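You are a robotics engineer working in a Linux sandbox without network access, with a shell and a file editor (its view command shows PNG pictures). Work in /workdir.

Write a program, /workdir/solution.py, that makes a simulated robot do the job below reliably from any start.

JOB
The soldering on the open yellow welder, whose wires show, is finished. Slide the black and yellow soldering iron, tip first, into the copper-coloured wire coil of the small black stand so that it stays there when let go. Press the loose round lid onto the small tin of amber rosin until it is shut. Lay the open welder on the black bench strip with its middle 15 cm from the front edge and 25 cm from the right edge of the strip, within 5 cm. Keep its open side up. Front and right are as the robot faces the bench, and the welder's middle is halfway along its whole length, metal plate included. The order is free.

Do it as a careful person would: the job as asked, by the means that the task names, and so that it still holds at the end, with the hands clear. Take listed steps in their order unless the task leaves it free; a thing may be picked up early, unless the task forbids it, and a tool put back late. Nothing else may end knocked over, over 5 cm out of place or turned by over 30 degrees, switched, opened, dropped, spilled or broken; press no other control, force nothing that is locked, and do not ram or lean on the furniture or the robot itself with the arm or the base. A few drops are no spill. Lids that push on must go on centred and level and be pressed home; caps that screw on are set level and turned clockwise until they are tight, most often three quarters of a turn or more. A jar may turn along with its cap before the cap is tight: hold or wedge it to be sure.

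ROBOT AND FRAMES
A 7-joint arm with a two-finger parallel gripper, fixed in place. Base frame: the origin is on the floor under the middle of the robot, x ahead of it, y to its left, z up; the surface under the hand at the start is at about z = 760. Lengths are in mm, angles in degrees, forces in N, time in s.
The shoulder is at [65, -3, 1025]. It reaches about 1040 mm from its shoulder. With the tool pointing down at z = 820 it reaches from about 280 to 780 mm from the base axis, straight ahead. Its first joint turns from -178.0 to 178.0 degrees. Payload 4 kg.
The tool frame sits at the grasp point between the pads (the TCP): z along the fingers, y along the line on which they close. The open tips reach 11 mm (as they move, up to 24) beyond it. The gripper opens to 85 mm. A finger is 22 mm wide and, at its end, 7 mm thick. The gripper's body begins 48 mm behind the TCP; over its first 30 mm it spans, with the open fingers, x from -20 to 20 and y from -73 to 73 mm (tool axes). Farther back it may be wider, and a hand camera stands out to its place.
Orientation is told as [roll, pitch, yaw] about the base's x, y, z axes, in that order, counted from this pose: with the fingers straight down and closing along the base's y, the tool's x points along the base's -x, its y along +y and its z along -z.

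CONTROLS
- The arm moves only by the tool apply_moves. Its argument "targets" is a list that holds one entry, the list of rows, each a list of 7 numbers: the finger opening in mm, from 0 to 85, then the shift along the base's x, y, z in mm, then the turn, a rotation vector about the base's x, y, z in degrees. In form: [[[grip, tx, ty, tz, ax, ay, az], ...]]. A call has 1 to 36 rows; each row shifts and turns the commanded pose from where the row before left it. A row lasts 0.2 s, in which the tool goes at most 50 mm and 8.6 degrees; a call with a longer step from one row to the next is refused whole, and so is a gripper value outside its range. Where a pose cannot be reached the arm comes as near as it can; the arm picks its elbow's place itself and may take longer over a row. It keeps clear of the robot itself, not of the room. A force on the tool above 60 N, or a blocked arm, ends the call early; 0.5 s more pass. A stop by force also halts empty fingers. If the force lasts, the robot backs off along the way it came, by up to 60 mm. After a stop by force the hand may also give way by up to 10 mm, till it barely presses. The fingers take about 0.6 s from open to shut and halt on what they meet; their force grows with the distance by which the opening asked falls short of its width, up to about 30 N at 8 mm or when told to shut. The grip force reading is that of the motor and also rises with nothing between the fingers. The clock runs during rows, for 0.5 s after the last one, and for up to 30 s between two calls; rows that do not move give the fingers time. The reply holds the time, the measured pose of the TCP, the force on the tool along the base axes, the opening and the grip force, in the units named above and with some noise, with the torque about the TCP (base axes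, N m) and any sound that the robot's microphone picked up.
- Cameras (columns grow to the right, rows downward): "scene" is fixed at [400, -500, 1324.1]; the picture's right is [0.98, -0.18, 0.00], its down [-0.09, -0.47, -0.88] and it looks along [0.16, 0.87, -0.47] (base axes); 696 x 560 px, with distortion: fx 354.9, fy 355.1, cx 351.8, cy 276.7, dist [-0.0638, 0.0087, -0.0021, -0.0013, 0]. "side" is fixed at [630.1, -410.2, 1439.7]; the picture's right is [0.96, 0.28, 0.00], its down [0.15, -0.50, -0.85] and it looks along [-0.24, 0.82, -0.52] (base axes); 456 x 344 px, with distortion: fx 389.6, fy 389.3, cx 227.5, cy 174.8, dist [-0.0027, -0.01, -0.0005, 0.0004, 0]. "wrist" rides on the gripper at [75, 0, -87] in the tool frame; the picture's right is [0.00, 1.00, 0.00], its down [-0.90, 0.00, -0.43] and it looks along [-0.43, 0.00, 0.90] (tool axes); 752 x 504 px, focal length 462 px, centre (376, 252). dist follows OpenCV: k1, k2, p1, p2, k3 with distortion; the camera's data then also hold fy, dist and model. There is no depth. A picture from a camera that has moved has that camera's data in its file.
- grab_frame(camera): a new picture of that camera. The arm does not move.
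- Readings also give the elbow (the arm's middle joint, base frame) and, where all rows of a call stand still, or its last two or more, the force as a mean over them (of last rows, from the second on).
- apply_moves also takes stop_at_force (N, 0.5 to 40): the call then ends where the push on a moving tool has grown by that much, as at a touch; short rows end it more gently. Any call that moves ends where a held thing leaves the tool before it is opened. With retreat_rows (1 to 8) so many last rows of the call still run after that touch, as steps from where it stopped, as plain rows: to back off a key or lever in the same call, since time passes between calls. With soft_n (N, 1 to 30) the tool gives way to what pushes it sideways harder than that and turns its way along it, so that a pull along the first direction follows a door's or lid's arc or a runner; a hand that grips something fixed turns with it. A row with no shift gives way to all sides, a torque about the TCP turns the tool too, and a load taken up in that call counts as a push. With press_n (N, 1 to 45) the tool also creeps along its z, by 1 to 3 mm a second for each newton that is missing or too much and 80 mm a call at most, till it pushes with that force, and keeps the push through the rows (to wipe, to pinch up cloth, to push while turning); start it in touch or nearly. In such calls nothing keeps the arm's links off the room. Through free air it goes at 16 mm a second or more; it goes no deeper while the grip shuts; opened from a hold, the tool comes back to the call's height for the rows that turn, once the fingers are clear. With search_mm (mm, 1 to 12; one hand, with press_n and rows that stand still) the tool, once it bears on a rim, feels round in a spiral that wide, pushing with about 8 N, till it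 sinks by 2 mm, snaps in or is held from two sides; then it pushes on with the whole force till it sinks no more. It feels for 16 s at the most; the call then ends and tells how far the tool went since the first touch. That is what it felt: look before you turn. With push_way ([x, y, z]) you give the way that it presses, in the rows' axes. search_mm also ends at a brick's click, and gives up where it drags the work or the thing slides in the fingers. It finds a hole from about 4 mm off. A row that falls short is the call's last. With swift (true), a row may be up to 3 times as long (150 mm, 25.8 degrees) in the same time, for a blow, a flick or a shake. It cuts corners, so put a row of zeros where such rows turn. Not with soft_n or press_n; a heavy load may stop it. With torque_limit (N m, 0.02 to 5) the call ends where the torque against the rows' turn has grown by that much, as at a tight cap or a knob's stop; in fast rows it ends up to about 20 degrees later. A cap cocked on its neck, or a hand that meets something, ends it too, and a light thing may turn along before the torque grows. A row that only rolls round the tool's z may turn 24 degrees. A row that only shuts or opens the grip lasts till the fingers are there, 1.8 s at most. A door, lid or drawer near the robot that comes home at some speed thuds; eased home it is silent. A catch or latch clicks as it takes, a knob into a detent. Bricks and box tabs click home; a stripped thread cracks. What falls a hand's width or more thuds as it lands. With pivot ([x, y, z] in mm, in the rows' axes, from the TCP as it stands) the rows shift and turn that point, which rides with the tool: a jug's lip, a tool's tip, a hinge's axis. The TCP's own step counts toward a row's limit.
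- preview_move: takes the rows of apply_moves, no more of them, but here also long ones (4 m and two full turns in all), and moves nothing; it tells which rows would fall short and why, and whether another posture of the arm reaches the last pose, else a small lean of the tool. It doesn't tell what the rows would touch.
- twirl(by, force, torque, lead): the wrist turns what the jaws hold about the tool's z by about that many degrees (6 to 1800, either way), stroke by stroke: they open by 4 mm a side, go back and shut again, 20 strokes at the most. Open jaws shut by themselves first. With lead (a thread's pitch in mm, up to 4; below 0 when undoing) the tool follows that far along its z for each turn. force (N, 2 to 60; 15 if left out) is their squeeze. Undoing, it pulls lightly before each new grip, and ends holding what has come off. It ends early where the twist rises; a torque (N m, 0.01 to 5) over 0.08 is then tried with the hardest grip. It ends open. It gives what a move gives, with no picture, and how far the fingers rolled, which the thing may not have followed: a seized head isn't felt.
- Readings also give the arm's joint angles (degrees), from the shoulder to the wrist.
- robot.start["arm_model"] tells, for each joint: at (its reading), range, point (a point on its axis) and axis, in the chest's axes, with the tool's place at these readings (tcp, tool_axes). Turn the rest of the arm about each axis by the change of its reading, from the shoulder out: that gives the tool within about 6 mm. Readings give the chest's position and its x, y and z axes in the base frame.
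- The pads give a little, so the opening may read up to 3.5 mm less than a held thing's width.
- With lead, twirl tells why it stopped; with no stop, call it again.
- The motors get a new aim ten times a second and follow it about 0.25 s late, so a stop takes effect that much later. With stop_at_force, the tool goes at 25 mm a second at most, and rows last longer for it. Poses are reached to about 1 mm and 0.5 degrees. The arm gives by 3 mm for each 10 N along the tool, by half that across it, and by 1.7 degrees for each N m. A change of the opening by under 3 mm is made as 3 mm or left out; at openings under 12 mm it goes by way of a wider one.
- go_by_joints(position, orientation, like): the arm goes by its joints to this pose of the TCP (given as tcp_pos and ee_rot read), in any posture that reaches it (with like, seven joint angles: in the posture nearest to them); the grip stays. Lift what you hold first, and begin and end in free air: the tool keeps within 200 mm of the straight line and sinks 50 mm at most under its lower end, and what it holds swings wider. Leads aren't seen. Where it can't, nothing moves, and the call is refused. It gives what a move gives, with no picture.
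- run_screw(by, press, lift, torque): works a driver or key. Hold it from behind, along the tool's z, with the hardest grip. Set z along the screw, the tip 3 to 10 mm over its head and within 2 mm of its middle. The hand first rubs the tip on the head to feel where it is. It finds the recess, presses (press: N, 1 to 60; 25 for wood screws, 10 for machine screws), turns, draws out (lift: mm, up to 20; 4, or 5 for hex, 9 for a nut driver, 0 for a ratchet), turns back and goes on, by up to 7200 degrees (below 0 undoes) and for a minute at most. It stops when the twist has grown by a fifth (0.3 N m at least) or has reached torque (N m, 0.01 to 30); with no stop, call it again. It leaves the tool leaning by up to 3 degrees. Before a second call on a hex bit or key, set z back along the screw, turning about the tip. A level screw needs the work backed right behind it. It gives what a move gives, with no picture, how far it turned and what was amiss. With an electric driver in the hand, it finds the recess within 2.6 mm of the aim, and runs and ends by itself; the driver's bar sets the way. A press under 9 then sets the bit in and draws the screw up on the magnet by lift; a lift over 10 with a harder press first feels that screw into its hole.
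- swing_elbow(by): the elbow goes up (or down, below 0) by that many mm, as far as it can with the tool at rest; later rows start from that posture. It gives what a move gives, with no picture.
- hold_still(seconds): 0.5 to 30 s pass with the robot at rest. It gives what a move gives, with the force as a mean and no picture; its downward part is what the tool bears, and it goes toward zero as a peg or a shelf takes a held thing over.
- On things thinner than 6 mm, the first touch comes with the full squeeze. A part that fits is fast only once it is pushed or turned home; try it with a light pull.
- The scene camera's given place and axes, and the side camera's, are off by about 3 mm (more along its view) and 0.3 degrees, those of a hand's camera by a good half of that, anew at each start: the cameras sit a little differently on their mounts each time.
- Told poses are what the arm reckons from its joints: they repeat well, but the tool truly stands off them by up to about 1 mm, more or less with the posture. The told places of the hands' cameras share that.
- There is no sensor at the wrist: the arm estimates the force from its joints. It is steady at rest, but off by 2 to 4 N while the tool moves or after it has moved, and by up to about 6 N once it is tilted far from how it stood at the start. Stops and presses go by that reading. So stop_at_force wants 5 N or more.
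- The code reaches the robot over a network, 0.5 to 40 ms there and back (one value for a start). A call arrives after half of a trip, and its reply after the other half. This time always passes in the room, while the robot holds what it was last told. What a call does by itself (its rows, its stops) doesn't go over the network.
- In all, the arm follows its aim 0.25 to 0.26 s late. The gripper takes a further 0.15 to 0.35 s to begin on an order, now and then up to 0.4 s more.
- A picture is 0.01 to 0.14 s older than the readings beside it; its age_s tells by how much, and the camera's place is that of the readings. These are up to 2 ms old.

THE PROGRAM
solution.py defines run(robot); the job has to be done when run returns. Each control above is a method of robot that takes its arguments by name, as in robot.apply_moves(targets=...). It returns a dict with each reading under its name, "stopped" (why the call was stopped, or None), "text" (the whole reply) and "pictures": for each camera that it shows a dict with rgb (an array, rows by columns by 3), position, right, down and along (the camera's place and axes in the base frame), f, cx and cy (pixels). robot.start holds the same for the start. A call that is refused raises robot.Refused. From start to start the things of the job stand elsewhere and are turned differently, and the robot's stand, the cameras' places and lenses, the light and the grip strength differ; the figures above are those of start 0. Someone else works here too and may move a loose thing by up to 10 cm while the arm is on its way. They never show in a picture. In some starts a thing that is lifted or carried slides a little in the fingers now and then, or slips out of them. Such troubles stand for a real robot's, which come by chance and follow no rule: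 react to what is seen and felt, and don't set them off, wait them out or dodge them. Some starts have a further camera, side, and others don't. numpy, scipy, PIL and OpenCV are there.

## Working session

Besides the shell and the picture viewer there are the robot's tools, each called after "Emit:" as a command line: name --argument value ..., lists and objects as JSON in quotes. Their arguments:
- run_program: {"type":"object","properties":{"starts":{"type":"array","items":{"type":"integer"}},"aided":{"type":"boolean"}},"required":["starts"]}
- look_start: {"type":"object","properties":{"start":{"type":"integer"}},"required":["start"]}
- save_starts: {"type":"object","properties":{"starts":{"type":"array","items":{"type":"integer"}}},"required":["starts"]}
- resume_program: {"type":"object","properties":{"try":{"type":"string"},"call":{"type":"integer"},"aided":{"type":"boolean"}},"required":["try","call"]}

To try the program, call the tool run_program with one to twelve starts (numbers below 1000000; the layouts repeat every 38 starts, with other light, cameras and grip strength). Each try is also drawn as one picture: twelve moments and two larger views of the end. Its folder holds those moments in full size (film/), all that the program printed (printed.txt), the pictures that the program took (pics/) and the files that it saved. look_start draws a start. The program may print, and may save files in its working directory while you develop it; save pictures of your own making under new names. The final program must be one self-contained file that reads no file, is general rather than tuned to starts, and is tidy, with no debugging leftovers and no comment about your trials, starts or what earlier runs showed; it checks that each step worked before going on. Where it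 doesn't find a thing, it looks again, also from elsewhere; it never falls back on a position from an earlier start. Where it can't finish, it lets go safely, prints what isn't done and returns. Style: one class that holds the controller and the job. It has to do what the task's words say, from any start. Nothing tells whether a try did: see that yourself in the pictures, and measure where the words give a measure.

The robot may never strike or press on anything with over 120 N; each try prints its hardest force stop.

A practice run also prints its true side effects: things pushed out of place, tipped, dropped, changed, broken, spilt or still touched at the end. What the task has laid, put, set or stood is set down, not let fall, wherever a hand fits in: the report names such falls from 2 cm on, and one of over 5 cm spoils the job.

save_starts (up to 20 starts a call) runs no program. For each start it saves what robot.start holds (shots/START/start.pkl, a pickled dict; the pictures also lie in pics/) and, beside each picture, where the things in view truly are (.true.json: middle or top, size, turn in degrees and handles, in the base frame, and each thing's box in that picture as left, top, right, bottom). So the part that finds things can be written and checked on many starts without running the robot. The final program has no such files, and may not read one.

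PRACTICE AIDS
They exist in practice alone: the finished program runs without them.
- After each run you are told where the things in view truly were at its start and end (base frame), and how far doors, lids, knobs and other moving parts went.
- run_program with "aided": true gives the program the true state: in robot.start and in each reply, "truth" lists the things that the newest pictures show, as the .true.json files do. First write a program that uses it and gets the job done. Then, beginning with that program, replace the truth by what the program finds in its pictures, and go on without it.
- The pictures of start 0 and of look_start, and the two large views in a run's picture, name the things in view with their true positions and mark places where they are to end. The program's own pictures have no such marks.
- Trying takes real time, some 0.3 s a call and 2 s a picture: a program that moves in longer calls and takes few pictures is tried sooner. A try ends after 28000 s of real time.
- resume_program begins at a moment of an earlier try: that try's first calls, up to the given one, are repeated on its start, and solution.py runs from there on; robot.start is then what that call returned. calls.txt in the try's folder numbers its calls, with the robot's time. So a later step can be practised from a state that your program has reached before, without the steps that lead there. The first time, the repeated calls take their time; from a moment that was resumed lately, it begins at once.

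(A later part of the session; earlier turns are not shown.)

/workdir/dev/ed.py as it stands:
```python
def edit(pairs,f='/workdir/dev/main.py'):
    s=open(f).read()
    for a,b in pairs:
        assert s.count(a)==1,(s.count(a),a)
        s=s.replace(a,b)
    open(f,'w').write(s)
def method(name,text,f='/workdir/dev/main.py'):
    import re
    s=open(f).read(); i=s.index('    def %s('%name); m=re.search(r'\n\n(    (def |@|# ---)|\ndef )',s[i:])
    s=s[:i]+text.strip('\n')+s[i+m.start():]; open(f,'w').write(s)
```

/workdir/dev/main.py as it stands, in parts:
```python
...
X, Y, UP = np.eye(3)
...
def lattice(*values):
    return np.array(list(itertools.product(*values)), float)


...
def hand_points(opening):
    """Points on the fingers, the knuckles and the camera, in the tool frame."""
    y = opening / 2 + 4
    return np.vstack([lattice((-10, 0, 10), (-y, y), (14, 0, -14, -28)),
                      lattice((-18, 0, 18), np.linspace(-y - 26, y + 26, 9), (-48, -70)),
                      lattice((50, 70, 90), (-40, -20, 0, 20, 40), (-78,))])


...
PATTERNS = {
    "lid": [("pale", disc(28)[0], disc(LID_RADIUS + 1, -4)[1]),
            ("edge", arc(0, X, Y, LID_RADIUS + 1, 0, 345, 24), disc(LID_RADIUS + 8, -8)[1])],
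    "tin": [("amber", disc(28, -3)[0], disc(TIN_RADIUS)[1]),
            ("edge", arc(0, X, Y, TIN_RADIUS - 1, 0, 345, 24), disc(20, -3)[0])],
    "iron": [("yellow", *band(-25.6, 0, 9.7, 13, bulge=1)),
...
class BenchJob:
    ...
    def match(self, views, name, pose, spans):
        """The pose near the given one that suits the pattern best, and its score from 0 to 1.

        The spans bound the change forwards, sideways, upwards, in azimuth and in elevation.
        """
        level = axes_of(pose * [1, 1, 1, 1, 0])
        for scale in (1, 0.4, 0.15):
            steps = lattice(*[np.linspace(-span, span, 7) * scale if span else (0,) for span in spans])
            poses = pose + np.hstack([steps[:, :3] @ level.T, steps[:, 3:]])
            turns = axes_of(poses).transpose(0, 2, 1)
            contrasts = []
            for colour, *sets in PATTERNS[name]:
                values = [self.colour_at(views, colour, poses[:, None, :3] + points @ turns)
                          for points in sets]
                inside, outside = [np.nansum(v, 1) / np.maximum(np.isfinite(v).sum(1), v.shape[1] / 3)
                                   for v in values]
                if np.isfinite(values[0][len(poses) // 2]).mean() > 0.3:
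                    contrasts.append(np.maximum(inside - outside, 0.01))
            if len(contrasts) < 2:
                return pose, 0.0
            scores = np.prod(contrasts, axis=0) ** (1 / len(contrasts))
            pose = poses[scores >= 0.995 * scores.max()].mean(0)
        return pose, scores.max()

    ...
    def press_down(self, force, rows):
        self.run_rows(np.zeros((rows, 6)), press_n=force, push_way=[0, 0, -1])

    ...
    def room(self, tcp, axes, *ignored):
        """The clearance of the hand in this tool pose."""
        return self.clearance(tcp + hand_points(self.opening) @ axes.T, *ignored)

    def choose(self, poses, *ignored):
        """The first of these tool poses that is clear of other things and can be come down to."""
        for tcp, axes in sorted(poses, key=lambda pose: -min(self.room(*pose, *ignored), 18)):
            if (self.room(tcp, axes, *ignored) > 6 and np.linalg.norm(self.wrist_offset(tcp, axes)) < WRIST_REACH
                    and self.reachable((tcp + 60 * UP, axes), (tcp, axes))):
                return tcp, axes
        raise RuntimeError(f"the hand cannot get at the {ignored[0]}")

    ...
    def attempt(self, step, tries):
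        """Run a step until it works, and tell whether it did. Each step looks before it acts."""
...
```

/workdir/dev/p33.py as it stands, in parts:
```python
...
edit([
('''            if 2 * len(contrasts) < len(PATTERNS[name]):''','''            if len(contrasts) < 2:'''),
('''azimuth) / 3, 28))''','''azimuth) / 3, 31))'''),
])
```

```bash
cd /workdir/dev; sed -n 760,1100p main.py; cat harness.py; cat tw_trouble.py; cat ed.py; cat lg.sh f.sh
```

```text
        for behind in (None, 30, 105, -45):
            if behind is not None:
                found = self.search([view_from(behind, 135)], "tin", tin, 130)
                if found is None:
                    continue
                tin = found
            view = view_from(SIGHT_BEHIND, RESTING["tin"][0] + SIGHT_ABOVE)
            rim, share = self.fit_circle(view, "tin", tin)
            if share > 0.5:
                self.seen["tin"] = rim
                return rim, view
        del self.seen["tin"]
        raise RuntimeError("the tin is no longer where it was")

    def lid_shows_at(self, view):
        """Where the held lid shows, in the tool frame. This changes when it slides or tips."""
        return (self.fit_circle(view, "lid", self.held_pose())[0][:3] - self.tcp) @ self.axes

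    def hook_lid(self, rim, depth):
        """Hook the lid's near side over the rim and level it while pushing, which centres the tin."""
        def tool(gap, height, slope):
            skirt = np.r_[placed(rim, (-TIN_RADIUS - gap, 0, height)), rim[3], slope]
            return self.tool_for(np.r_[placed(skirt, (LID_RADIUS - 1, 0, 8)), skirt[3:]])

        self.move(*tool(4, max(12, self.held_pose()[2] - rim[2] - 30), 12), 20)
        self.settle(*tool(4, 5, 12), 0.9)
        hooked = [tool(gap, -depth, slope) for gap, slope in ((4, 12), (4, 12), (-3, 12), (-3.5, 8),
                                                              (-4, 5), (-4.5, 2.5), (-4.5, 0))]
        self.move(*tool(-3.8, -depth, 0), 3, via=hooked)

    def put_lid_on(self, tin):
        """Set the lid over the rim; where it lands on the rim instead, lift it and aim anew."""
        gripped = self.lid_shows_at(self.look())
        self.move(self.tcp + 30 * UP, self.axes, 8)
        tilt = np.degrees(np.arcsin(self.axes[2, 0]))
        _, axes = self.choose(self.poses_over(tin[:3], LID_GRIP + 8, (tilt,)), "tin", "lid")
        azimuth = azimuth_of(axes[:, 0])
        for depth in itertools.islice(self.hook_depths, 4):
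            tin, view = self.sight_tin(tin, azimuth)
            self.require(apart(self.lid_shows_at(view), gripped) < 2, "the lid has slid in the fingers")
            self.snapped = False
            self.hook_lid(np.r_[tin[:2], BENCH + RESTING["tin"][0], azimuth, 0], depth)
            self.press_down(8, 4)
            lid = self.held_pose()
            above = lid[2] - BENCH - SHUT_HEIGHT
            if self.snapped or (-5 < above < 2.7 and apart(self.lid_shows_at(self.look()), gripped) < 2):
                self.seen["lid"] = lid
                self.release()
                return
            self.settle(*self.tool_for(lid, 14), 2)
        raise RuntimeError("the lid does not go over the rim")

    def press_lid(self, lid):
        """Press on the middle of the lid with the shut fingers; its snap or height tells the outcome."""
        self.opening = 0
        tcp, axes = self.choose(self.poses_over(np.r_[lid[:2], BENCH + SHUT_HEIGHT], 24, (0, 12, 24)),
                                "lid", "tin")
        self.hover(tcp, axes, 8)
        self.press_down(8, 6)
        self.require(self.tcp[2] > tcp[2] - 4, "the fingers missed the lid")
        self.press_down(45, 12)
        self.lid_state = "home" if self.snapped or self.tcp[2] < tcp[2] + 0.6 else "jammed"
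        self.move(self.tcp + 70 * UP, self.axes, 15)

    @staticmethod
    def sits_on_tin(lid):
        above = lid[2] - BENCH - SHUT_HEIGHT
        return above > -4 and above + LID_RADIUS * np.sin(np.radians(lid[4])) < 4

    def is_shut(self, lid):
        return self.lid_state == "home" and abs(lid[2] - BENCH - SHUT_HEIGHT) < 5 and lid[4] < 7

    def shut_tin(self):
        lid = self.measure_lid()
        if self.is_shut(lid):
            return
        if self.lid_state != "loose" or not self.sits_on_tin(lid):
            self.lid_state = "loose"
            if lid[2] > BENCH + 12:
                self.take_lid(lid, (0, 12, 24))
                self.move(self.tcp + 30 * UP, self.axes, 8)
                self.lay_down(self.free_place("lid", self.seen["lid"]))
                lid = self.measure_lid()
            tin, _ = self.locate("tin")
            self.take_lid(lid, [tilt for tilt, radius in ((0, 705), (12, 765), (24, np.inf))
                                if apart(tin, SHOULDER) < radius])
            self.put_lid_on(tin)
            lid = self.measure_lid()
            self.require(self.snapped or self.sits_on_tin(lid), "the lid lies askew")
        self.press_lid(lid)
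        self.require(self.is_shut(self.measure_lid()), "the lid is not home")

    # ------------------------------------------------------------ the iron

    @staticmethod
    def iron_at(mouth, depth, slope=COIL_SLOPE + 1.5):
        """The iron's pose on the line through the coil's mouth, with its tip so deep in."""
        line = np.r_[mouth[:4], slope]
        return np.r_[placed(line, (depth - IRON_TIP) * X), line[3:]]

    def measure_mouth(self, views, rough):
        mouth, share = self.fit(views, "stand", rough, (4, 4, 0.6, 0.25, 0.01))
        self.require(share > 0.45, "the mouth of the coil could not be measured")
        self.seen["stand"] = mouth
        return mouth

    def iron_in_coil(self):
        """Look at the stand: its pose, and the pose and depth of an iron that sticks in it."""
        mouth, view = self.locate("stand")
        guess, score = max((self.match([view], "iron", self.iron_at(mouth, depth, -30), (6, 3, 0, 4, 0))
                            for depth in range(88, 10, -12)), key=lambda found: found[1])
        if score > 0.25:
            iron, share = self.fit([view], "iron", guess, (3, 3, 3, 2, 2))
            along, *across = (mouth[:3] - iron[:3]) @ axes_of(iron)
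            if share > 0.35 and np.hypot(*across) < 10 and along < IRON_TIP and iron[4] < -15:
                self.seen["iron"] = iron
                return mouth, iron, IRON_TIP - along
        return mouth, None, 0.0

    def take_iron(self, iron, views):
        """Grip the handle, if possible so slanted that the camera sees the tip; tells if it does."""
        poses = []
        for turn, slant in ((0, 54.5), (0, 25), (0, 0), (180, 0), (180, 25)):
            axes = hand_axes(iron[3] + turn, slant + (-iron[4] if turn else iron[4]))
            lowest = 24 * abs(axes[2, 2]) + 11 * abs(axes[2, 0])
            tcp = placed(iron, [IRON_GRIP - (0 if slant > 50 else 4), 0, 10])
            poses.append((np.r_[tcp[:2], max(tcp[2], BENCH + lowest)], axes))
        self.opening = 48
        tcp, axes = self.choose(poses, "iron")
        self.hover(tcp, axes, 35)
        found, share = self.fit(views + [self.look()], "iron", iron, (3, 3, 1, 2, 1))
        self.require(share > (0.64 if views else 0.35) and apart(found, iron) < 6, "the iron has been moved")
        self.take("iron", found, tcp + np.r_[found[:2] - iron[:2], 0], axes, (16, 26))
        return axes is poses[0][1]

    def measure_held_iron(self, view):
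        """Note how the iron sits in the fingers, searching more widely if it has slid."""
        expected = self.held_pose()
        iron, share = self.fit([view], "iron", expected, (3, 3, 3, 1, 3))
        if share < 0.7:
            guess, _ = self.match([view], "iron", expected, (9, 0, 9, 0, 12))
            fits = [self.fit([view], "iron", guess + [0, 0, 0, 0, turn], (3, 3, 3, 1, 3)) for turn in (0, -4, 4)]
            iron, share = max([(iron, share), *fits], key=lambda fit: fit[1])
        self.hold_as(iron)
        self.require(share > 0.6, "the iron has shifted in the fingers")

    def aim_iron(self, mouth):
        """Measure iron and coil from either side of the stand, then point the tip at the mouth."""
        start = self.held_pose()
        self.carry(start, 30, step=8)
        self.measure_held_iron(self.look())
        tip = np.r_[placed(start, IRON_TIP * X)[:2], BENCH + 112, start[3]]
        self.carry(self.iron_at(tip, 0))
        near = np.sign((tip[:3] - mouth[:3]) @ heading(mouth[3] + 90)) or 1
        views = []
        for side in (near, -near, near, -near):
            over = mouth[:3] + 20 * heading(mouth[3]) + 48 * side * heading(mouth[3] + 90) + 40 * UP
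            self.carry(self.iron_at(np.r_[over, mouth[3]], 0))
            view = self.look()
            found = self.search([view], "stand", mouth, 130)
            self.require(found is not None, "the stand is no longer where it was")
            views = (views if apart(found, mouth) < 5 else []) + [view] * int(apart(found, mouth) < 15)
            mouth = self.seen["stand"] = found
            if len(views) == 2:
                break
        self.require(len(views) == 2, "the stand keeps moving")
        mouth = self.measure_mouth(views, self.match(views, "stand", mouth, (3, 3, 0, 4, 0))[0])
        self.measure_held_iron(views[-1])
        self.carry(self.iron_at(mouth, -32))
        self.measure_held_iron(self.look())
        self.settle(*self.tool_for(self.iron_at(mouth, -10)), 1.0)
        return mouth

    def slide_iron(self, mouth, depths):
        """Slide the iron in by stages. The light stand gives way unfelt, so the camera watches it."""
        before = mouth
        for depth in depths:
            touched = self.feel(*self.tool_for(self.iron_at(mouth, depth)), 5)
            now, score = self.match([self.look()], "stand", before, (12, 4, 0, 0, 0))
            if score < 0.3 or apart(now, before) > 7 or (touched and depth < depths[-1]):
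                self.carry(self.iron_at(mouth, -32), step=6)
                self.carry(self.iron_at(mouth, -32), 25)
                raise RuntimeError("the iron did not go into the coil")
            before = self.seen["stand"] = now
        self.seen["iron"] = self.held_pose()
        self.release()

    def stow_iron(self):
        full = IRON_TIP - IRON_COLLAR - 1.5
        mouth, iron, depth = self.iron_in_coil()
        if depth > full - 12:
            return
        if iron is not None:
            self.take_iron(iron, [])
        else:
            rough, view = self.locate("iron")
            iron, _ = self.fit([view], "iron", rough, (3, 3, 1, 2, 1))
            if not self.take_iron(iron, [view]):
                self.carry(iron, 100, step=10)
                handy = np.r_[mouth[:3] + 260 * heading(self.strip[0] - 90), self.strip[0] + 95]
                self.lay_down(self.free_place("iron", handy))
                raise RuntimeError("the iron had to be laid down for a better grip")
            mouth, depth = self.aim_iron(mouth), -32
        self.slide_iron(mouth, [stage for stage in (14, 34, 60, full) if stage > depth])
        self.require(self.iron_in_coil()[2] > full - 12, "the iron does not sit in the coil")
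        self.rise(290)      # above the loop of its cord

    # ------------------------------------------------------------ the welder

    def lay_welder(self):
        if self.right_edge is None:
            self.right_edge = self.find_right_edge()
        goal = self.on_bench(self.right_edge - GOAL_FROM_RIGHT, GOAL_FROM_FRONT, RESTING["welder"][0])
        welder, _ = self.locate("welder")
        if apart(welder, goal) < 24:
            return
        places = [np.r_[goal + shift, welder[3] + turn, 0] for turn in (0, -20, 20, -45, 45)
                  for shift in (np.zeros(3), *arc(0, X, Y, 18, 0, 315, 8))]
        place = max(places, key=lambda pose: min(self.clearance(self.points_of("welder", pose), "welder"), 45))
        cage = placed(welder, [-32, WELDER_AXIS, -1])
        tcp, axes = self.choose([(cage, hand_axes(welder[3] + turn, tilt))
                                 for turn, tilt in ((0, 15), (0, 30), (0, 0), (180, 0), (180, 15))], "welder")
        self.hover(tcp, axes, 65)
        found, score = self.match([self.look()], "welder", welder, (8, 8, 0, 4, 0))
        self.require(score > 0.45 and apart(found, welder) < 7, "the welder has been moved")
        self.take("welder", welder, tcp, axes, (59.5, 72), opening=58)
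        path = np.vstack([self.points_of("welder", pose) for pose in np.linspace(welder, place, 12)])
        self.carry(welder, 22 if self.clearance(path, "welder") > 40 else 45, step=8)
        self.lay_down(place)
        welder, _ = self.locate("welder")
        self.require(apart(welder, goal) < 24, "the welder is off its place")

    # ------------------------------------------------------------ the job

    def attempt(self, step, tries):
        """Run a step until it works, and tell whether it did. Each step looks before it acts."""
        for _ in range(tries):
            try:
                self.find_bench()
                step()
                return True
            except (RuntimeError, self.robot.Refused) as error:
                print(f"Setback: {error}.")
            try:
                self.let_go()
            except (RuntimeError, self.robot.Refused) as error:
                print(f"Setback while letting go: {error}.")
        return False

    def run(self):
        """Do the three steps; one that fails is taken up again when the others are done."""
        undone = {"the rosin tin is not shut": self.shut_tin,
                  "the soldering iron is not in its stand": self.stow_iron,
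                  "the open welder is not in its place": self.lay_welder}
        for tries in (6, 3):
            undone = {lack: step for lack, step in undone.items() if not self.attempt(step, tries)}
        for lack in undone:
            print(f"Not done: {lack}.")
        if not undone:
            print("Done: the tin is shut, the iron is in its stand and the welder is in its place.")


def run(robot):
    BenchJob(robot).run()


# ======== dev harness
import pickle as _pk, traceback as _tb, time as _tm, sys as _sys
np.set_printoptions(suppress=True,precision=1,linewidth=200)
_run=run
_N={'lid':'rosin tin lid','tin':'rosin tin','rim':'rosin tin','iron':'soldering iron','stand':'iron stand coil','welder':'open welder'}
def _tpose(T,n):
    t=T[_N[n]]
    if n=='lid': return np.r_[np.add(t['centre'],[0,0,4]),0,0]
    if n in('tin','rim'): return np.r_[np.add(t['centre'],[0,0,10]),0,0]
    if n=='iron':
        p=np.r_[t['centre'],t['yaw']+90,t['tilt']-90]; p[:3]=placed(p,[-2,0,0]); return p
    if n=='stand':
        p=np.r_[t['top'],t['yaw']+180,-35]; p[:3]=placed(p,[-72,0,0]); return p
    return np.r_[t['centre'],t['yaw'],0]
def run(robot):
    log=open('log.txt','w'); T={}; shots=[]; st={'n':0,'t':0}
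    def P(*a): print(*a,file=log)
    def who():
        return '/'.join([f.name for f in _tb.extract_stack() if f.name not in('w','run','attempt','run_rows','who','call','<module>','<genexpr>','<dictcomp>','look')][-3:])
    class R:
        start=robot.start; Refused=robot.Refused
        def __getattr__(s,k):
            def call(**kw):
                st['n']+=1; w0=_tm.time()
                try: o=getattr(robot,k)(**kw)
                except robot.Refused as e: P('!! refused',k,kw if k!='apply_moves' else '',e); raise
                for t in o.get('truth') or []:
                    n=t['name']
                    if n in T and 'centre' in t and n in('rosin tin','rosin tin lid','soldering iron','iron stand','open welder') and n!=_N.get(job.held) and np.linalg.norm(np.subtract(t['centre'],T[n]['centre']))>2.5:
                        P('!! moved',n,T[n]['centre'],T[n]['yaw'],'->',t['centre'],t['yaw'],t['tilt'])
                    T[n]=t
                if k=='grab_frame':
                    pic=dict(o['pictures'][kw['camera']]); pic['rgb']=cv2.imencode('.png',pic['rgb'])[1]
                    shots.append(dict(tag=who(),pic=pic,truth=dict(T),p=job.tcp,R=job.axes,w=job.width,shift=job.camera_shift,seen=dict(job.seen),held=job.held and job.held_pose())); P('  pic',len(shots)-1,who())
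                elif k=='preview_move':
                    if o.get('would fall short'): P('  preview',str(o.get('would fall short'))[:150])
                else:
                    ex=[x[:20]+(':'+str(o[x]) if x=='heard' else '') for x in o if x=='heard' or x.startswith('out of')]
                    P(st['n'],o['t'],'x%.1f'%((_tm.time()-w0)/max(o['t']-st['t'],.1)),k[:5],who(),np.array(o['tcp_pos']),'F',np.array(o['contact_force']),'w',o['gripper_width'],'q',np.round(o['joint angles']).astype(int),*(['!!',str(o['stopped'])[:60],ex] if o['stopped'] or ex else []))
                    st['t']=o['t']
                return o
            return call
    job=BenchJob(R())
    def E(n,p):
        if p is None or _N.get(n) not in T: return ''
        d=p-_tpose(T,n); d[3]=wrap(d[3]); return 'err %s'%(d if n in('iron','stand','welder') else d[:3])
    def wrapm(name,fmt):
        f=getattr(job,name)
        def w(*a,**k):
            r=f(*a,**k); P('     ',name,fmt(a,r)); return r
        setattr(job,name,w)
    for m in('match','fit'): wrapm(m,lambda a,r:'%s %s %.2f %s'%(a[1],r[0],r[1],E(a[1],r[0])))
    for m in('find_strip','find_right_edge'): wrapm(m,lambda a,r:'%s %s %s'%(np.array(r),getattr(job,'last_score',''),strip()))
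    wrapm('calibrate',lambda a,r:job.camera_shift); wrapm('iron_in_coil',lambda a,r:r[2]); wrapm('lid_shows_at',lambda a,r:'%s %s'%(r,[(T[n]['centre'],T[n]['tilt']) for n in ('rosin tin lid','rosin tin') if n in T]))
    def strip():
        S=T.get('black bench strip')
        if not S: return ''
        f=S['yaw']+90; c=np.array(S['top']); return 'true',f,round(c@heading(f)-135),round(c@heading(f-90)+670)
    req=job.require
    def require(c,t):
        if not c: P('!! FAIL',t)
        req(c,t)
    job.require=require
    def nuts(tag):
        S=T.get('black bench strip')
        if not S: return
        f=S['yaw']+90; c=np.array(S['top']); B=np.array([heading(f-90),heading(f)])
        job.look_from(c+np.array([460,245])@B+200*UP,f-14,53)
        ref=(np.array([[763,414,0],[768,408.4,0],[762.6,432,0],[774.6,433,0],[760,458.4,0],[743,474,0]])-[187,527,0])@np.array([heading(-45),heading(45)]).T; yaw=[-149,-112,110,67,-109,67]; out=[]
        for t in robot.hold_still(seconds=0.5)['truth']:
            if t['name']=='nut':
                d=np.linalg.norm(ref-B@(t['centre']-c),axis=1); k=d.argmin(); out.append('%d:%.0f/%.0f/%d'%(k,d[k],wrap(t['yaw']-f+45-yaw[k]),t['tilt']))
        P('NUTS',tag,*sorted(out))
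    if globals().get('_NUTS'):
        lw=job.lay_welder
        def lw2():
            if 'nuts' in st: return lw()
            st['nuts']=1; nuts('before'); lw(); nuts('after')
        job.lay_welder=lw2
    if '_tweak' in globals(): _tweak(job,P)
    t0=_tm.process_time()
    try: job.run()
    finally:
        print('t',st['t'],'calls',st['n'],'pics',len(shots),'cpu %.0f'%(_tm.process_time()-t0)); log.close(); _pk.dump(shots,open('shots.pkl','wb'))

def _tweak(job,P):
    rng=np.random.default_rng(int(job.robot.start['pictures']['wrist']['rgb'].sum())+_SEED)
    plan={'lid':rng.integers(2,7),'iron':rng.integers(3,11),'welder':rng.integers(1,4)}
    stale=set(rng.choice(['tin','stand','iron','welder','lid','none'],1))
    print('plan',{k:int(v) for k,v in plan.items()},[str(s) for s in stale])
    orig=job.run_rows
    def run_rows(rows,**o):
        n=job.held
        if n in plan and len(rows)>1 and 'press_n' not in o:
            plan[n]-=1
            if plan[n]==0:
                orig(rows[:rng.integers(1,len(rows))],**o); P('!! DROP',n,job.held_pose())
                op=job.opening; job.opening=min(85,job.width+14); orig(np.zeros((1,6))); job.opening=op
                return orig(np.zeros((1,6)))
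        return orig(rows,**o)
    job.run_rows=run_rows
    def shift(p): return p+np.r_[rng.uniform(40,100)*heading(rng.uniform(0,360)),0,0]
    def wrapa(m,n,i):
        f=getattr(job,m)
        def w(*a):
            a=list(a)
            if n in stale: stale.discard(n); a[i]=job.seen[n]=shift(a[i]); P('!! STALE',n,a[i])
            return f(*a)
        setattr(job,m,w)
    wrapa('put_lid_on','tin',0); wrapa('aim_iron','stand',0); wrapa('take_lid','lid',0); wrapa('take_iron','iron',0)
    loc=job.locate
    def locate(n):
        p,v=loc(n)
        if n=='welder' and n in stale: stale.discard(n); p=job.seen[n]=shift(p); P('!! STALE',n,p)
        return p,v
    job.locate=locate
_SEED=0
def edit(pairs,f='/workdir/dev/main.py'):
    s=open(f).read()
    for a,b in pairs:
        assert s.count(a)==1,(s.count(a),a)
        s=s.replace(a,b)
    open(f,'w').write(s)
def method(name,text,f='/workdir/dev/main.py'):
    import re
    s=open(f).read(); i=s.index('    def %s('%name); m=re.search(r'\n\n(    (def |@|# ---)|\ndef )',s[i:])
    s=s[:i]+text.strip('\n')+s[i+m.start():]; open(f,'w').write(s)
#!/bin/bash
# lg.sh run pattern
for f in /workdir/runs/$1*/log.txt; do echo "== $(basename $(dirname $f))"; grep -E "$2" $f | sed -e 's/apply //' -e 's/  */ /g' -e 's/stopped in row [0-9]*: the force on the tool.*a /touch /' | cut -c1-${3:-150}; done
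#!/bin/bash
sed -e 's/apply //' -e 's/  */ /g' -e 's/q \[[^]]*\]//' -e 's/ x[0-9.]* / /' -e 's/stopped in row \([0-9]*\): the force on the tool.* \[/touch\1 [/' -e 's/stopped in row \([0-9]*\): the held thing left.* \[/LEFT\1 [/' /workdir/runs/$1/log.txt | cut -c1-${2:-135}
```

```bash
cd /workdir/dev; cp main.py main_ctx6.py; cat > p30.py <<'EOF'
from ed import *
edit([("            if len(contrasts) < 2:\n","            if 2 * len(contrasts) < len(PATTERNS[name]):\n"),
("""(14, 0, -14, -28)),
""","""(14, 0, -14, -28)),
                      lattice((-10, 10), (-y - 16, y + 16), (-24,)),
"""),
("""        for tcp, axes in sorted(poses, key=lambda pose: -min(self.room(*pose, *ignored), 18)):
""","""        def tightness(pose):
            return -min(18, *[self.room(pose[0] + lift * UP, pose[1], *ignored) for lift in (0, 20, 40, 60)])

        for tcp, axes in sorted(poses, key=tightness):
"""),
("""        self.press_down(45, 12)
""","""        if self.tcp[2] < tcp[2] + 3.5:      # any higher, and it lies on top of the rim
            self.press_down(45, 12)
"""),
])
method('run','''
    def run(self):
        """Do the three steps; if one of them fails, go through all of them once more."""
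        steps = {"the rosin tin is not shut": self.shut_tin,
                 "the soldering iron is not in its stand": self.stow_iron,
                 "the open welder is not in its place": self.lay_welder}
        for tries in (10, 3):
            undone = [lack for lack, step in steps.items() if not self.attempt(step, tries)]
            if not undone:
                print("Done: the tin is shut, the iron is in its stand and the welder is in its place.")
                return
        for lack in undone:
            print(f"Not done: {lack}.")
''')
EOF
PYTHONPATH=. python p30.py; tail -25 main.py; sed -i 's/_SEED=0/_SEED=1/' tw_trouble.py; cat main.py harness.py > ../solution.py; ls ../runs | tail -5
```

```text
                return True
            except (RuntimeError, self.robot.Refused) as error:
                print(f"Setback: {error}.")
            try:
                self.let_go()
            except (RuntimeError, self.robot.Refused) as error:
                print(f"Setback while letting go: {error}.")
        return False

    def run(self):
        """Do the three steps; if one of them fails, go through all of them once more."""
        steps = {"the rosin tin is not shut": self.shut_tin,
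                 "the soldering iron is not in its stand": self.stow_iron,
                 "the open welder is not in its place": self.lay_welder}
        for tries in (10, 3):
            undone = [lack for lack, step in steps.items() if not self.attempt(step, tries)]
            if not undone:
                print("Done: the tin is shut, the iron is in its stand and the welder is in its place.")
                return
        for lack in undone:
            print(f"Not done: {lack}.")


def run(robot):
    BenchJob(robot).run()
021_start33
021_start34
021_start35
021_start36
021_start37
```

Emit:
run_program --starts '[38,39,40,41,42,43,44,45,46,47,48,49]' --aided true

```text
start 38: the program ran to its end; ended at 173 s after 123 calls; force stops 0; side effects: none; picture: runs/022_start38/film.png
truly, at the start (base frame, mm): soldering iron middle [462.0, 290.0, 773.0], turned 54.0 degrees; iron stand coil top [318.0, 530.0, 795.0], turned -136.0 degrees; rosin tin middle [125.0, 513.0, 770.0], turned -166.0 degrees; open welder middle [646.0, 330.0, 786.0], turned -34.0 degrees; black bench strip top [187.0, 527.0, 760.0], turned -45.0 degrees; stripped cord end middle [690.0, 242.0, 763.0], turned 162.0 degrees; cord tail middle [745.0, 233.0, 766.0]
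truly, at the end (base frame, mm): soldering iron middle [265.0, 478.0, 840.0], turned -52.0 degrees; iron stand coil top [319.0, 530.0, 795.0], turned -136.0 degrees; rosin tin middle [125.0, 519.0, 770.0], turned -166.0 degrees; open welder middle [506.0, 221.0, 786.0], turned -34.0 degrees; black bench strip top [187.0, 527.0, 760.0], turned -45.0 degrees; cord tail middle [745.0, 233.0, 766.0]; strain relief middle [800.0, 227.0, 768.0], turned -6.0 degrees; iron stand middle [297.0, 509.0, 804.0], turned -45.0 degrees; long-nose pliers middle [516.0, 564.0, 766.0], turned 10.0 degrees; long bolt middle [834.0, 259.0, 763.0], turned 64.0 degrees; iron cord middle [576.0, 592.0, 1054.0]; long bolt middle [802.0, 385.0, 763.0], turned -104.0 degrees
truly, parts that move: pliers handle turns from 0 (shut) to 28 (open) degrees: 0 at the start, 0 to 0 on the way, 0 at the end
Done: the tin is shut, the iron is in its stand and the welder is in its place.
t 173.1 calls 123 pics 32 cpu 9

start 39: the program ran to its end; ended at 236 s after 174 calls; force stops 0; side effects: none; picture: runs/022_start39/film.png
truly, at the start (base frame, mm): soldering iron middle [497.0, 325.0, 773.0], turned 54.0 degrees; iron stand coil top [354.0, 565.0, 795.0], turned -136.0 degrees; rosin tin middle [235.0, 470.0, 770.0], turned 150.0 degrees; open welder middle [681.0, 365.0, 786.0], turned -34.0 degrees; black bench strip top [223.0, 562.0, 760.0], turned -45.0 degrees; rosin tin lid middle [92.0, 615.0, 764.0], turned -45.0 degrees; iron stand middle [332.0, 545.0, 804.0], turned -45.0 degrees
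truly, at the end (base frame, mm): soldering iron middle [300.0, 514.0, 840.0], turned -50.0 degrees; iron stand coil top [354.0, 566.0, 795.0], turned -136.0 degrees; rosin tin middle [237.0, 474.0, 770.0], turned 148.0 degrees; open welder middle [537.0, 253.0, 786.0], turned -34.0 degrees; black bench strip top [223.0, 562.0, 760.0], turned -45.0 degrees; stripped cord end middle [726.0, 277.0, 763.0], turned 162.0 degrees; cord tail middle [781.0, 268.0, 766.0]; rosin tin lid middle [237.0, 474.0, 779.0], turned -112.0 degrees; strain relief middle [835.0, 263.0, 768.0], turned -6.0 degrees; iron stand middle [332.0, 545.0, 804.0], turned -45.0 degrees; long-nose pliers middle [552.0, 600.0, 766.0], turned 10.0 degrees; long bolt middle [869.0, 294.0, 763.0], turned 64.0 degrees; iron cord middle [614.0, 628.0, 1058.0]
truly, parts that move: pliers handle turns from 0 (shut) to 28 (open) degrees: 0 at the start, 0 to 0 on the way, 0 at the end
Setback: the lid has slid in the fingers.
Setback: the lid slipped out of the fingers.
Done: the tin is shut, the iron is in its stand and the welder is in its place.
t 236.4 calls 174 pics 44 cpu 11

start 40: the program ran to its end; ended at 170 s after 122 calls; force stops 0; side effects: none; picture: runs/022_start40/film.png
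truly, at the start (base frame, mm): soldering iron middle [462.0, 290.0, 773.0], turned 54.0 degrees; iron stand coil top [318.0, 530.0, 795.0], turned -136.0 degrees; rosin tin middle [270.0, 341.0, 770.0], turned 117.0 degrees; open welder middle [646.0, 330.0, 786.0], turned -34.0 degrees; black bench strip top [187.0, 527.0, 760.0], turned -45.0 degrees; iron cord middle [714.0, 538.0, 1037.0]; stripped cord end middle [690.0, 242.0, 763.0], turned 162.0 degrees; short screw middle [484.0, 478.0, 762.0], turned -25.0 degrees; solder wire middle [660.0, 431.0, 761.0], turned -45.0 degrees; housing screw middle [613.0, 476.0, 762.0], turned 85.0 degrees; cord tail middle [745.0, 233.0, 766.0]; housing screw middle [602.0, 492.0, 762.0], turned 42.0 degrees; short screw middle [585.0, 503.0, 762.0], turned -49.0 degrees; short screw middle [650.0, 482.0, 762.0], turned -28.0 degrees; long-nose pliers middle [516.0, 564.0, 766.0], turned 10.0 degrees; iron stand middle [297.0, 509.0, 804.0], turned -45.0 degrees
truly, at the end (base frame, mm): soldering iron middle [265.0, 479.0, 840.0], turned -49.0 degrees; iron stand coil top [318.0, 530.0, 795.0], turned -136.0 degrees; rosin tin middle [273.0, 346.0, 770.0], turned 117.0 degrees; open welder middle [505.0, 220.0, 786.0], turned -34.0 degrees; black bench strip top [187.0, 527.0, 760.0], turned -45.0 degrees; rosin tin lid middle [273.0, 346.0, 779.0], turned -77.0 degrees; stripped cord end middle [690.0, 242.0, 763.0], turned 162.0 degrees; cord tail middle [745.0, 233.0, 766.0]; strain relief middle [800.0, 227.0, 768.0], turned -6.0 degrees; iron stand middle [297.0, 510.0, 804.0], turned -45.0 degrees; long-nose pliers middle [516.0, 564.0, 766.0], turned 10.0 degrees; iron cord middle [579.0, 592.0, 1058.0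]; long bolt middle [802.0, 385.0, 763.0], turned -104.0 degrees
truly, parts that move: pliers handle turns from 0 (shut) to 28 (open) degrees: 0 at the start, 0 to 0 on the way, 0 at the end
Done: the tin is shut, the iron is in its stand and the welder is in its place.
t 169.6 calls 122 pics 32 cpu 9

start 41: the program ran to its end; ended at 271 s after 175 calls; force stops 0; side effects: none; picture: runs/022_start41/film.png
truly, at the start (base frame, mm): soldering iron middle [481.0, -122.0, 773.0], turned 9.0 degrees; iron stand coil top [550.0, 149.0, 795.0], turned 179.0 degrees; rosin tin middle [451.0, 484.0, 770.0], turned 32.0 degrees; open welder middle [640.0, -224.0, 786.0], turned -79.0 degrees; black bench strip top [455.0, 240.0, 760.0], turned -90.0 degrees; rosin tin lid middle [400.0, 370.0, 764.0], turned -90.0 degrees; iron stand middle [520.0, 150.0, 804.0], turned -90.0 degrees; heater plate middle [648.0, 241.0, 771.0], turned -92.0 degrees
truly, at the end (base frame, mm): soldering iron middle [476.0, 150.0, 840.0], turned -82.0 degrees; iron stand coil top [551.0, 149.0, 795.0], turned 179.0 degrees; rosin tin middle [453.0, 487.0, 770.0], turned 33.0 degrees; open welder middle [463.0, -200.0, 786.0], turned -79.0 degrees; black bench strip top [455.0, 240.0, 760.0], turned -90.0 degrees; stripped cord end middle [609.0, -318.0, 763.0], turned 117.0 degrees; cord tail middle [641.0, -363.0, 766.0]; strain relief middle [676.0, -405.0, 768.0], turned -51.0 degrees; iron stand middle [521.0, 150.0, 804.0], turned -90.0 degrees; long-nose pliers middle [714.0, 33.0, 766.0], turned -35.0 degrees; long bolt middle [722.0, -407.0, 763.0], turned 19.0 degrees; long bolt middle [791.0, -271.0, 763.0], turned 161.0 degrees; iron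 cord middle [781.0, 19.0, 1055.0]
truly, parts that move: pliers handle turns from 0 (shut) to 28 (open) degrees: 0 at the start, 0 to 0 on the way, 0 at the end
Setback: the iron slipped out of the fingers.
Setback: the iron slipped out of the fingers.
Setback: the iron slipped out of the fingers.
Done: the tin is shut, the iron is in its stand and the welder is in its place.
t 270.8 calls 175 pics 45 cpu 12

start 42: the program ran to its end; ended at 175 s after 123 calls; force stops 0; side effects: none; picture: runs/022_start42/film.png
truly, at the start (base frame, mm): soldering iron middle [531.0, -122.0, 773.0], turned 9.0 degrees; iron stand coil top [600.0, 149.0, 795.0], turned 179.0 degrees; rosin tin middle [584.0, 435.0, 770.0], turned 99.0 degrees; open welder middle [690.0, -224.0, 786.0], turned -79.0 degrees; black bench strip top [505.0, 240.0, 760.0], turned -90.0 degrees
truly, at the end (base frame, mm): soldering iron middle [526.0, 151.0, 840.0], turned -93.0 degrees; iron stand coil top [600.0, 150.0, 795.0], turned 179.0 degrees; rosin tin middle [588.0, 438.0, 770.0], turned 99.0 degrees; open welder middle [514.0, -199.0, 786.0], turned -78.0 degrees; black bench strip top [505.0, 240.0, 760.0], turned -90.0 degrees; stripped cord end middle [659.0, -318.0, 763.0], turned 117.0 degrees; cord tail middle [691.0, -363.0, 766.0]; strain relief middle [726.0, -405.0, 768.0], turned -51.0 degrees; iron stand middle [570.0, 150.0, 804.0], turned -90.0 degrees; long-nose pliers middle [764.0, 33.0, 766.0], turned -35.0 degrees; long bolt middle [772.0, -407.0, 763.0], turned 19.0 degrees; iron cord middle [828.0, 9.0, 1058.0]; long bolt middle [841.0, -271.0, 763.0], turned 161.0 degrees
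truly, parts that move: pliers handle turns from 0 (shut) to 28 (open) degrees: 0 at the start, 0 to 0 on the way, 0 at the end
Done: the tin is shut, the iron is in its stand and the welder is in its place.
t 175.2 calls 123 pics 32 cpu 9

start 43: the program ran to its end; ended at 174 s after 123 calls; force stops 0; side effects: none; picture: runs/022_start43/film.png
truly, at the start (base frame, mm): soldering iron middle [462.0, 290.0, 773.0], turned 54.0 degrees; iron stand coil top [318.0, 530.0, 795.0], turned -136.0 degrees; rosin tin middle [210.0, 637.0, 770.0], turned -119.0 degrees; open welder middle [646.0, 330.0, 786.0], turned -34.0 degrees; black bench strip top [187.0, 527.0, 760.0], turned -45.0 degrees; stripped cord end middle [690.0, 242.0, 763.0], turned 162.0 degrees; cord tail middle [745.0, 233.0, 766.0]
truly, at the end (base frame, mm): soldering iron middle [265.0, 478.0, 840.0], turned -51.0 degrees; iron stand coil top [318.0, 530.0, 795.0], turned -136.0 degrees; rosin tin middle [211.0, 643.0, 770.0], turned -119.0 degrees; open welder middle [506.0, 223.0, 786.0], turned -34.0 degrees; black bench strip top [187.0, 527.0, 760.0], turned -45.0 degrees; cord tail middle [745.0, 233.0, 766.0]; strain relief middle [800.0, 227.0, 768.0], turned -6.0 degrees; iron stand middle [297.0, 509.0, 804.0], turned -45.0 degrees; long-nose pliers middle [516.0, 564.0, 766.0], turned 10.0 degrees; long bolt middle [834.0, 259.0, 763.0], turned 64.0 degrees; iron cord middle [576.0, 593.0, 1054.0]; long bolt middle [802.0, 385.0, 763.0], turned -104.0 degrees; long bolt middle [842.0, 291.0, 763.0], turned -122.0 degrees; long bolt middle [806.0, 371.0, 763.0], turned 74.0 degrees; pliers handle middle [488.0, 587.0, 766.0], turned to -0.0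 degrees (shut 0.0, open 28.0)
truly, parts that move: pliers handle turns from 0 (shut) to 28 (open) degrees: 0 at the start, 0 to 0 on the way, -0 at the end
Done: the tin is shut, the iron is in its stand and the welder is in its place.
t 174.3 calls 123 pics 32 cpu 9

start 44: the program ran to its end; ended at 174 s after 122 calls; force stops 0; side effects: none; picture: runs/022_start44/film.png
truly, at the start (base frame, mm): soldering iron middle [391.0, 290.0, 773.0], turned 54.0 degrees; iron stand coil top [247.0, 530.0, 795.0], turned -136.0 degrees; rosin tin middle [116.0, 643.0, 770.0], turned -90.0 degrees; open welder middle [575.0, 330.0, 786.0], turned -34.0 degrees; black bench strip top [116.0, 527.0, 760.0], turned -45.0 degrees; rosin tin lid middle [-14.0, 580.0, 764.0], turned -45.0 degrees; iron stand middle [226.0, 509.0, 804.0], turned -45.0 degrees
truly, at the end (base frame, mm): soldering iron middle [194.0, 478.0, 840.0], turned -50.0 degrees; iron stand coil top [247.0, 530.0, 795.0], turned -136.0 degrees; rosin tin middle [116.0, 649.0, 770.0], turned -89.0 degrees; open welder middle [435.0, 219.0, 786.0], turned -34.0 degrees; black bench strip top [116.0, 527.0, 760.0], turned -45.0 degrees; stripped cord end middle [620.0, 242.0, 763.0], turned 162.0 degrees; cord tail middle [675.0, 233.0, 766.0]; solder wire middle [590.0, 431.0, 761.0], turned -45.0 degrees; strain relief middle [729.0, 227.0, 768.0], turned -6.0 degrees; iron stand middle [226.0, 509.0, 804.0], turned -45.0 degrees; long-nose pliers middle [446.0, 564.0, 766.0], turned 10.0 degrees; long bolt middle [763.0, 259.0, 763.0], turned 64.0 degrees; iron cord middle [505.0, 593.0, 1054.0]; long bolt middle [715.0, 404.0, 763.0], turned -154.0 degrees;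 long bolt middle [783.0, 219.0, 763.0], turned -85.0 degrees; long bolt middle [771.0, 291.0, 763.0], turned -122.0 degrees
truly, parts that move: pliers handle turns from 0 (shut) to 28 (open) degrees: 0 at the start, 0 to 0 on the way, 0 at the end
Done: the tin is shut, the iron is in its stand and the welder is in its place.
t 173.7 calls 122 pics 32 cpu 9

start 45: the program ran to its end; ended at 172 s after 123 calls; force stops 0; side effects: none; picture: runs/022_start45/film.png
truly, at the start (base frame, mm): soldering iron middle [426.0, 254.0, 773.0], turned 54.0 degrees; iron stand coil top [283.0, 495.0, 795.0], turned -136.0 degrees; rosin tin middle [206.0, 307.0, 770.0], turned 162.0 degrees; open welder middle [611.0, 294.0, 786.0], turned -34.0 degrees; black bench strip top [152.0, 491.0, 760.0], turned -45.0 degrees; iron cord middle [678.0, 502.0, 1037.0]; short screw middle [449.0, 442.0, 762.0], turned -25.0 degrees; solder wire middle [625.0, 396.0, 761.0], turned -45.0 degrees; stripped cord end middle [655.0, 206.0, 763.0], turned 162.0 degrees; housing screw middle [578.0, 441.0, 762.0], turned 85.0 degrees; housing screw middle [567.0, 457.0, 762.0], turned 42.0 degrees; short screw middle [550.0, 467.0, 762.0], turned -49.0 degrees; short screw middle [614.0, 447.0, 762.0], turned -28.0 degrees; cord tail middle [710.0, 197.0, 766.0]; long-nose pliers middle [481.0, 529.0, 766.0], turned 10.0 degrees; pliers handle middle [452.0, 551.0, 766.0], turned to 0.0 degrees (shut 0.0, open 28.0)
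truly, at the end (base frame, mm): soldering iron middle [230.0, 444.0, 840.0], turned -50.0 degrees; iron stand coil top [283.0, 495.0, 795.0], turned -136.0 degrees; rosin tin middle [209.0, 312.0, 770.0], turned 160.0 degrees; open welder middle [466.0, 183.0, 786.0], turned -34.0 degrees; black bench strip top [152.0, 491.0, 760.0], turned -45.0 degrees; rosin tin lid middle [209.0, 312.0, 779.0], turned -74.0 degrees; cord tail middle [710.0, 197.0, 766.0]; strain relief middle [765.0, 192.0, 768.0], turned -6.0 degrees; iron stand middle [262.0, 475.0, 804.0], turned -45.0 degrees; long-nose pliers middle [481.0, 529.0, 766.0], turned 10.0 degrees; iron cord middle [541.0, 558.0, 1054.0]
truly, parts that move: pliers handle turns from 0 (shut) to 28 (open) degrees: 0 at the start, 0 to 0 on the way, 0 at the end
Done: the tin is shut, the iron is in its stand and the welder is in its place.
t 172.3 calls 123 pics 32 cpu 9

start 46: the program ran to its end; ended at 172 s after 123 calls; force stops 0; side effects: none; picture: runs/022_start46/film.png
truly, at the start (base frame, mm): soldering iron middle [532.0, 290.0, 773.0], turned 54.0 degrees; iron stand coil top [389.0, 530.0, 795.0], turned -136.0 degrees; rosin tin middle [186.0, 680.0, 770.0], turned -143.0 degrees; open welder middle [717.0, 330.0, 786.0], turned -34.0 degrees; black bench strip top [258.0, 527.0, 760.0], turned -45.0 degrees
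truly, at the end (base frame, mm): soldering iron middle [335.0, 479.0, 840.0], turned -50.0 degrees; iron stand coil top [389.0, 530.0, 795.0], turned -136.0 degrees; rosin tin middle [185.0, 684.0, 770.0], turned -144.0 degrees; open welder middle [575.0, 221.0, 786.0], turned -34.0 degrees; black bench strip top [258.0, 527.0, 760.0], turned -45.0 degrees; cord tail middle [816.0, 233.0, 766.0]; strain relief middle [871.0, 227.0, 768.0], turned -6.0 degrees; iron stand middle [367.0, 510.0, 804.0], turned -45.0 degrees; long-nose pliers middle [587.0, 564.0, 766.0], turned 10.0 degrees; iron cord middle [646.0, 592.0, 1055.0]; pliers handle middle [558.0, 587.0, 766.0], turned to -0.0 degrees (shut 0.0, open 28.0)
truly, parts that move: pliers handle turns from 0 (shut) to 28 (open) degrees: 0 at the start, 0 to 0 on the way, -0 at the end; driver bit turns from 0 (shut) to 360 (open) degrees: -0 at the start, -0 to -0 on the way, -0 at the end
Done: the tin is shut, the iron is in its stand and the welder is in its place.
t 172.2 calls 123 pics 32 cpu 9

start 47: the program ran to its end; ended at 171 s after 122 calls; force stops 0; side effects: none; picture: runs/022_start47/film.png
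truly, at the start (base frame, mm): soldering iron middle [497.0, 255.0, 773.0], turned 54.0 degrees; iron stand coil top [354.0, 495.0, 795.0], turned -136.0 degrees; rosin tin middle [271.0, 368.0, 770.0], turned 20.0 degrees; open welder middle [681.0, 294.0, 786.0], turned -34.0 degrees; black bench strip top [223.0, 492.0, 760.0], turned -45.0 degrees; rosin tin lid middle [92.0, 545.0, 764.0], turned -45.0 degrees; iron stand middle [332.0, 474.0, 804.0], turned -45.0 degrees; heater plate middle [358.0, 629.0, 771.0], turned -47.0 degrees
truly, at the end (base frame, mm): soldering iron middle [301.0, 444.0, 840.0], turned -49.0 degrees; iron stand coil top [354.0, 495.0, 795.0], turned -136.0 degrees; rosin tin middle [275.0, 373.0, 770.0], turned 20.0 degrees; open welder middle [535.0, 187.0, 786.0], turned -34.0 degrees; black bench strip top [223.0, 492.0, 760.0], turned -45.0 degrees; stripped cord end middle [726.0, 206.0, 763.0], turned 162.0 degrees; rosin tin lid middle [275.0, 373.0, 779.0], turned -72.0 degrees; cord tail middle [781.0, 197.0, 766.0]; solder wire middle [696.0, 396.0, 761.0], turned -45.0 degrees; iron stand middle [333.0, 475.0, 804.0], turned -45.0 degrees; strain relief middle [835.0, 192.0, 768.0], turned -6.0 degrees; long-nose pliers middle [552.0, 529.0, 766.0], turned 10.0 degrees; iron cord middle [612.0, 558.0, 1054.0]; long bolt middle [869.0, 223.0, 763.0], turned 64.0 degrees; pliers handle middle [523.0, 551.0, 766.0], turned to 0.0 degrees (shut 0.0, open 28.0); long bolt middle [821.0, 368.0, 763.0], turned -154.0 degrees
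truly, parts that move: pliers handle turns from 0 (shut) to 28 (open) degrees: 0 at the start, 0 to 0 on the way, 0 at the end
Done: the tin is shut, the iron is in its stand and the welder is in its place.
t 170.9 calls 122 pics 32 cpu 9

start 48: the program ran to its end; ended at 172 s after 123 calls; force stops 0; side effects: none; picture: runs/022_start48/film.png
truly, at the start (base frame, mm): soldering iron middle [461.0, 361.0, 773.0], turned 54.0 degrees; iron stand coil top [318.0, 601.0, 795.0], turned -136.0 degrees; rosin tin middle [203.0, 616.0, 770.0], turned 128.0 degrees; open welder middle [646.0, 401.0, 786.0], turned -34.0 degrees; black bench strip top [187.0, 598.0, 760.0], turned -45.0 degrees; rosin tin lid middle [56.0, 651.0, 764.0], turned -45.0 degrees; iron stand middle [297.0, 580.0, 804.0], turned -45.0 degrees
truly, at the end (base frame, mm): soldering iron middle [265.0, 549.0, 840.0], turned -50.0 degrees; iron stand coil top [318.0, 601.0, 795.0], turned -136.0 degrees; rosin tin middle [204.0, 620.0, 770.0], turned 127.0 degrees; open welder middle [506.0, 295.0, 786.0], turned -34.0 degrees; black bench strip top [187.0, 598.0, 760.0], turned -45.0 degrees; cord tail middle [745.0, 303.0, 766.0]; strain relief middle [800.0, 298.0, 768.0], turned -6.0 degrees; iron stand middle [297.0, 580.0, 804.0], turned -45.0 degrees; long-nose pliers middle [516.0, 635.0, 766.0], turned 10.0 degrees; long bolt middle [834.0, 330.0, 763.0], turned 64.0 degrees; iron cord middle [576.0, 663.0, 1055.0]; long bolt middle [802.0, 456.0, 763.0], turned -104.0 degrees; long bolt middle [806.0, 442.0, 763.0], turned 74.0 degrees; pliers handle middle [488.0, 657.0, 766.0], turned to -0.0 degrees (shut 0.0, open 28.0)
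truly, parts that move: pliers handle turns from 0 (shut) to 28 (open) degrees: 0 at the start, 0 to 0 on the way, -0 at the end
Done: the tin is shut, the iron is in its stand and the welder is in its place.
t 172.1 calls 123 pics 32 cpu 9

start 49: the program ran to its end; ended at 173 s after 122 calls; force stops 0; side effects: none; picture: runs/022_start49/film.png
truly, at the start (base frame, mm): soldering iron middle [426.0, 325.0, 773.0], turned 54.0 degrees; iron stand coil top [283.0, 565.0, 795.0], turned -136.0 degrees; rosin tin middle [68.0, 695.0, 770.0], turned -124.0 degrees; open welder middle [611.0, 365.0, 786.0], turned -34.0 degrees; black bench strip top [152.0, 562.0, 760.0], turned -45.0 degrees; iron stand middle [261.0, 545.0, 804.0], turned -45.0 degrees; short screw middle [449.0, 513.0, 762.0], turned -25.0 degrees; long-nose pliers middle [481.0, 600.0, 766.0], turned 10.0 degrees; pliers handle middle [452.0, 622.0, 766.0], turned to 0.0 degrees (shut 0.0, open 28.0); short screw middle [550.0, 538.0, 762.0], turned -49.0 degrees; housing screw middle [567.0, 528.0, 762.0], turned 42.0 degrees; housing screw middle [578.0, 512.0, 762.0], turned 85.0 degrees; heater plate middle [287.0, 699.0, 771.0], turned -47.0 degrees; solder wire middle [625.0, 466.0, 761.0], turned -45.0 degrees; iron cord middle [678.0, 573.0, 1037.0]; short screw middle [614.0, 518.0, 762.0], turned -28.0 degrees
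truly, at the end (base frame, mm): soldering iron middle [230.0, 514.0, 840.0], turned -49.0 degrees; iron stand coil top [283.0, 566.0, 795.0], turned -136.0 degrees; rosin tin middle [69.0, 701.0, 770.0], turned -126.0 degrees; open welder middle [470.0, 260.0, 786.0], turned -34.0 degrees; black bench strip top [152.0, 562.0, 760.0], turned -45.0 degrees; stripped cord end middle [655.0, 277.0, 763.0], turned 162.0 degrees; cord tail middle [710.0, 268.0, 766.0]; strain relief middle [765.0, 263.0, 768.0], turned -6.0 degrees; iron stand middle [261.0, 545.0, 804.0], turned -45.0 degrees; long-nose pliers middle [481.0, 600.0, 766.0], turned 10.0 degrees; long bolt middle [799.0, 294.0, 763.0], turned 64.0 degrees; iron cord middle [541.0, 628.0, 1054.0]; long bolt middle [767.0, 420.0, 763.0], turned -104.0 degrees; long bolt middle [807.0, 326.0, 763.0], turned -122.0 degrees; long bolt middle [771.0, 407.0, 763.0], turned 74.0 degrees; long bolt middle [819.0, 255.0, 763.0], turned -85.0 degrees
truly, parts that move: pliers handle turns from 0 (shut) to 28 (open) degrees: 0 at the start, 0 to 0 on the way, 0 at the end
Done: the tin is shut, the iron is in its stand and the welder is in its place.
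t 172.7 calls 122 pics 32 cpu 9
```

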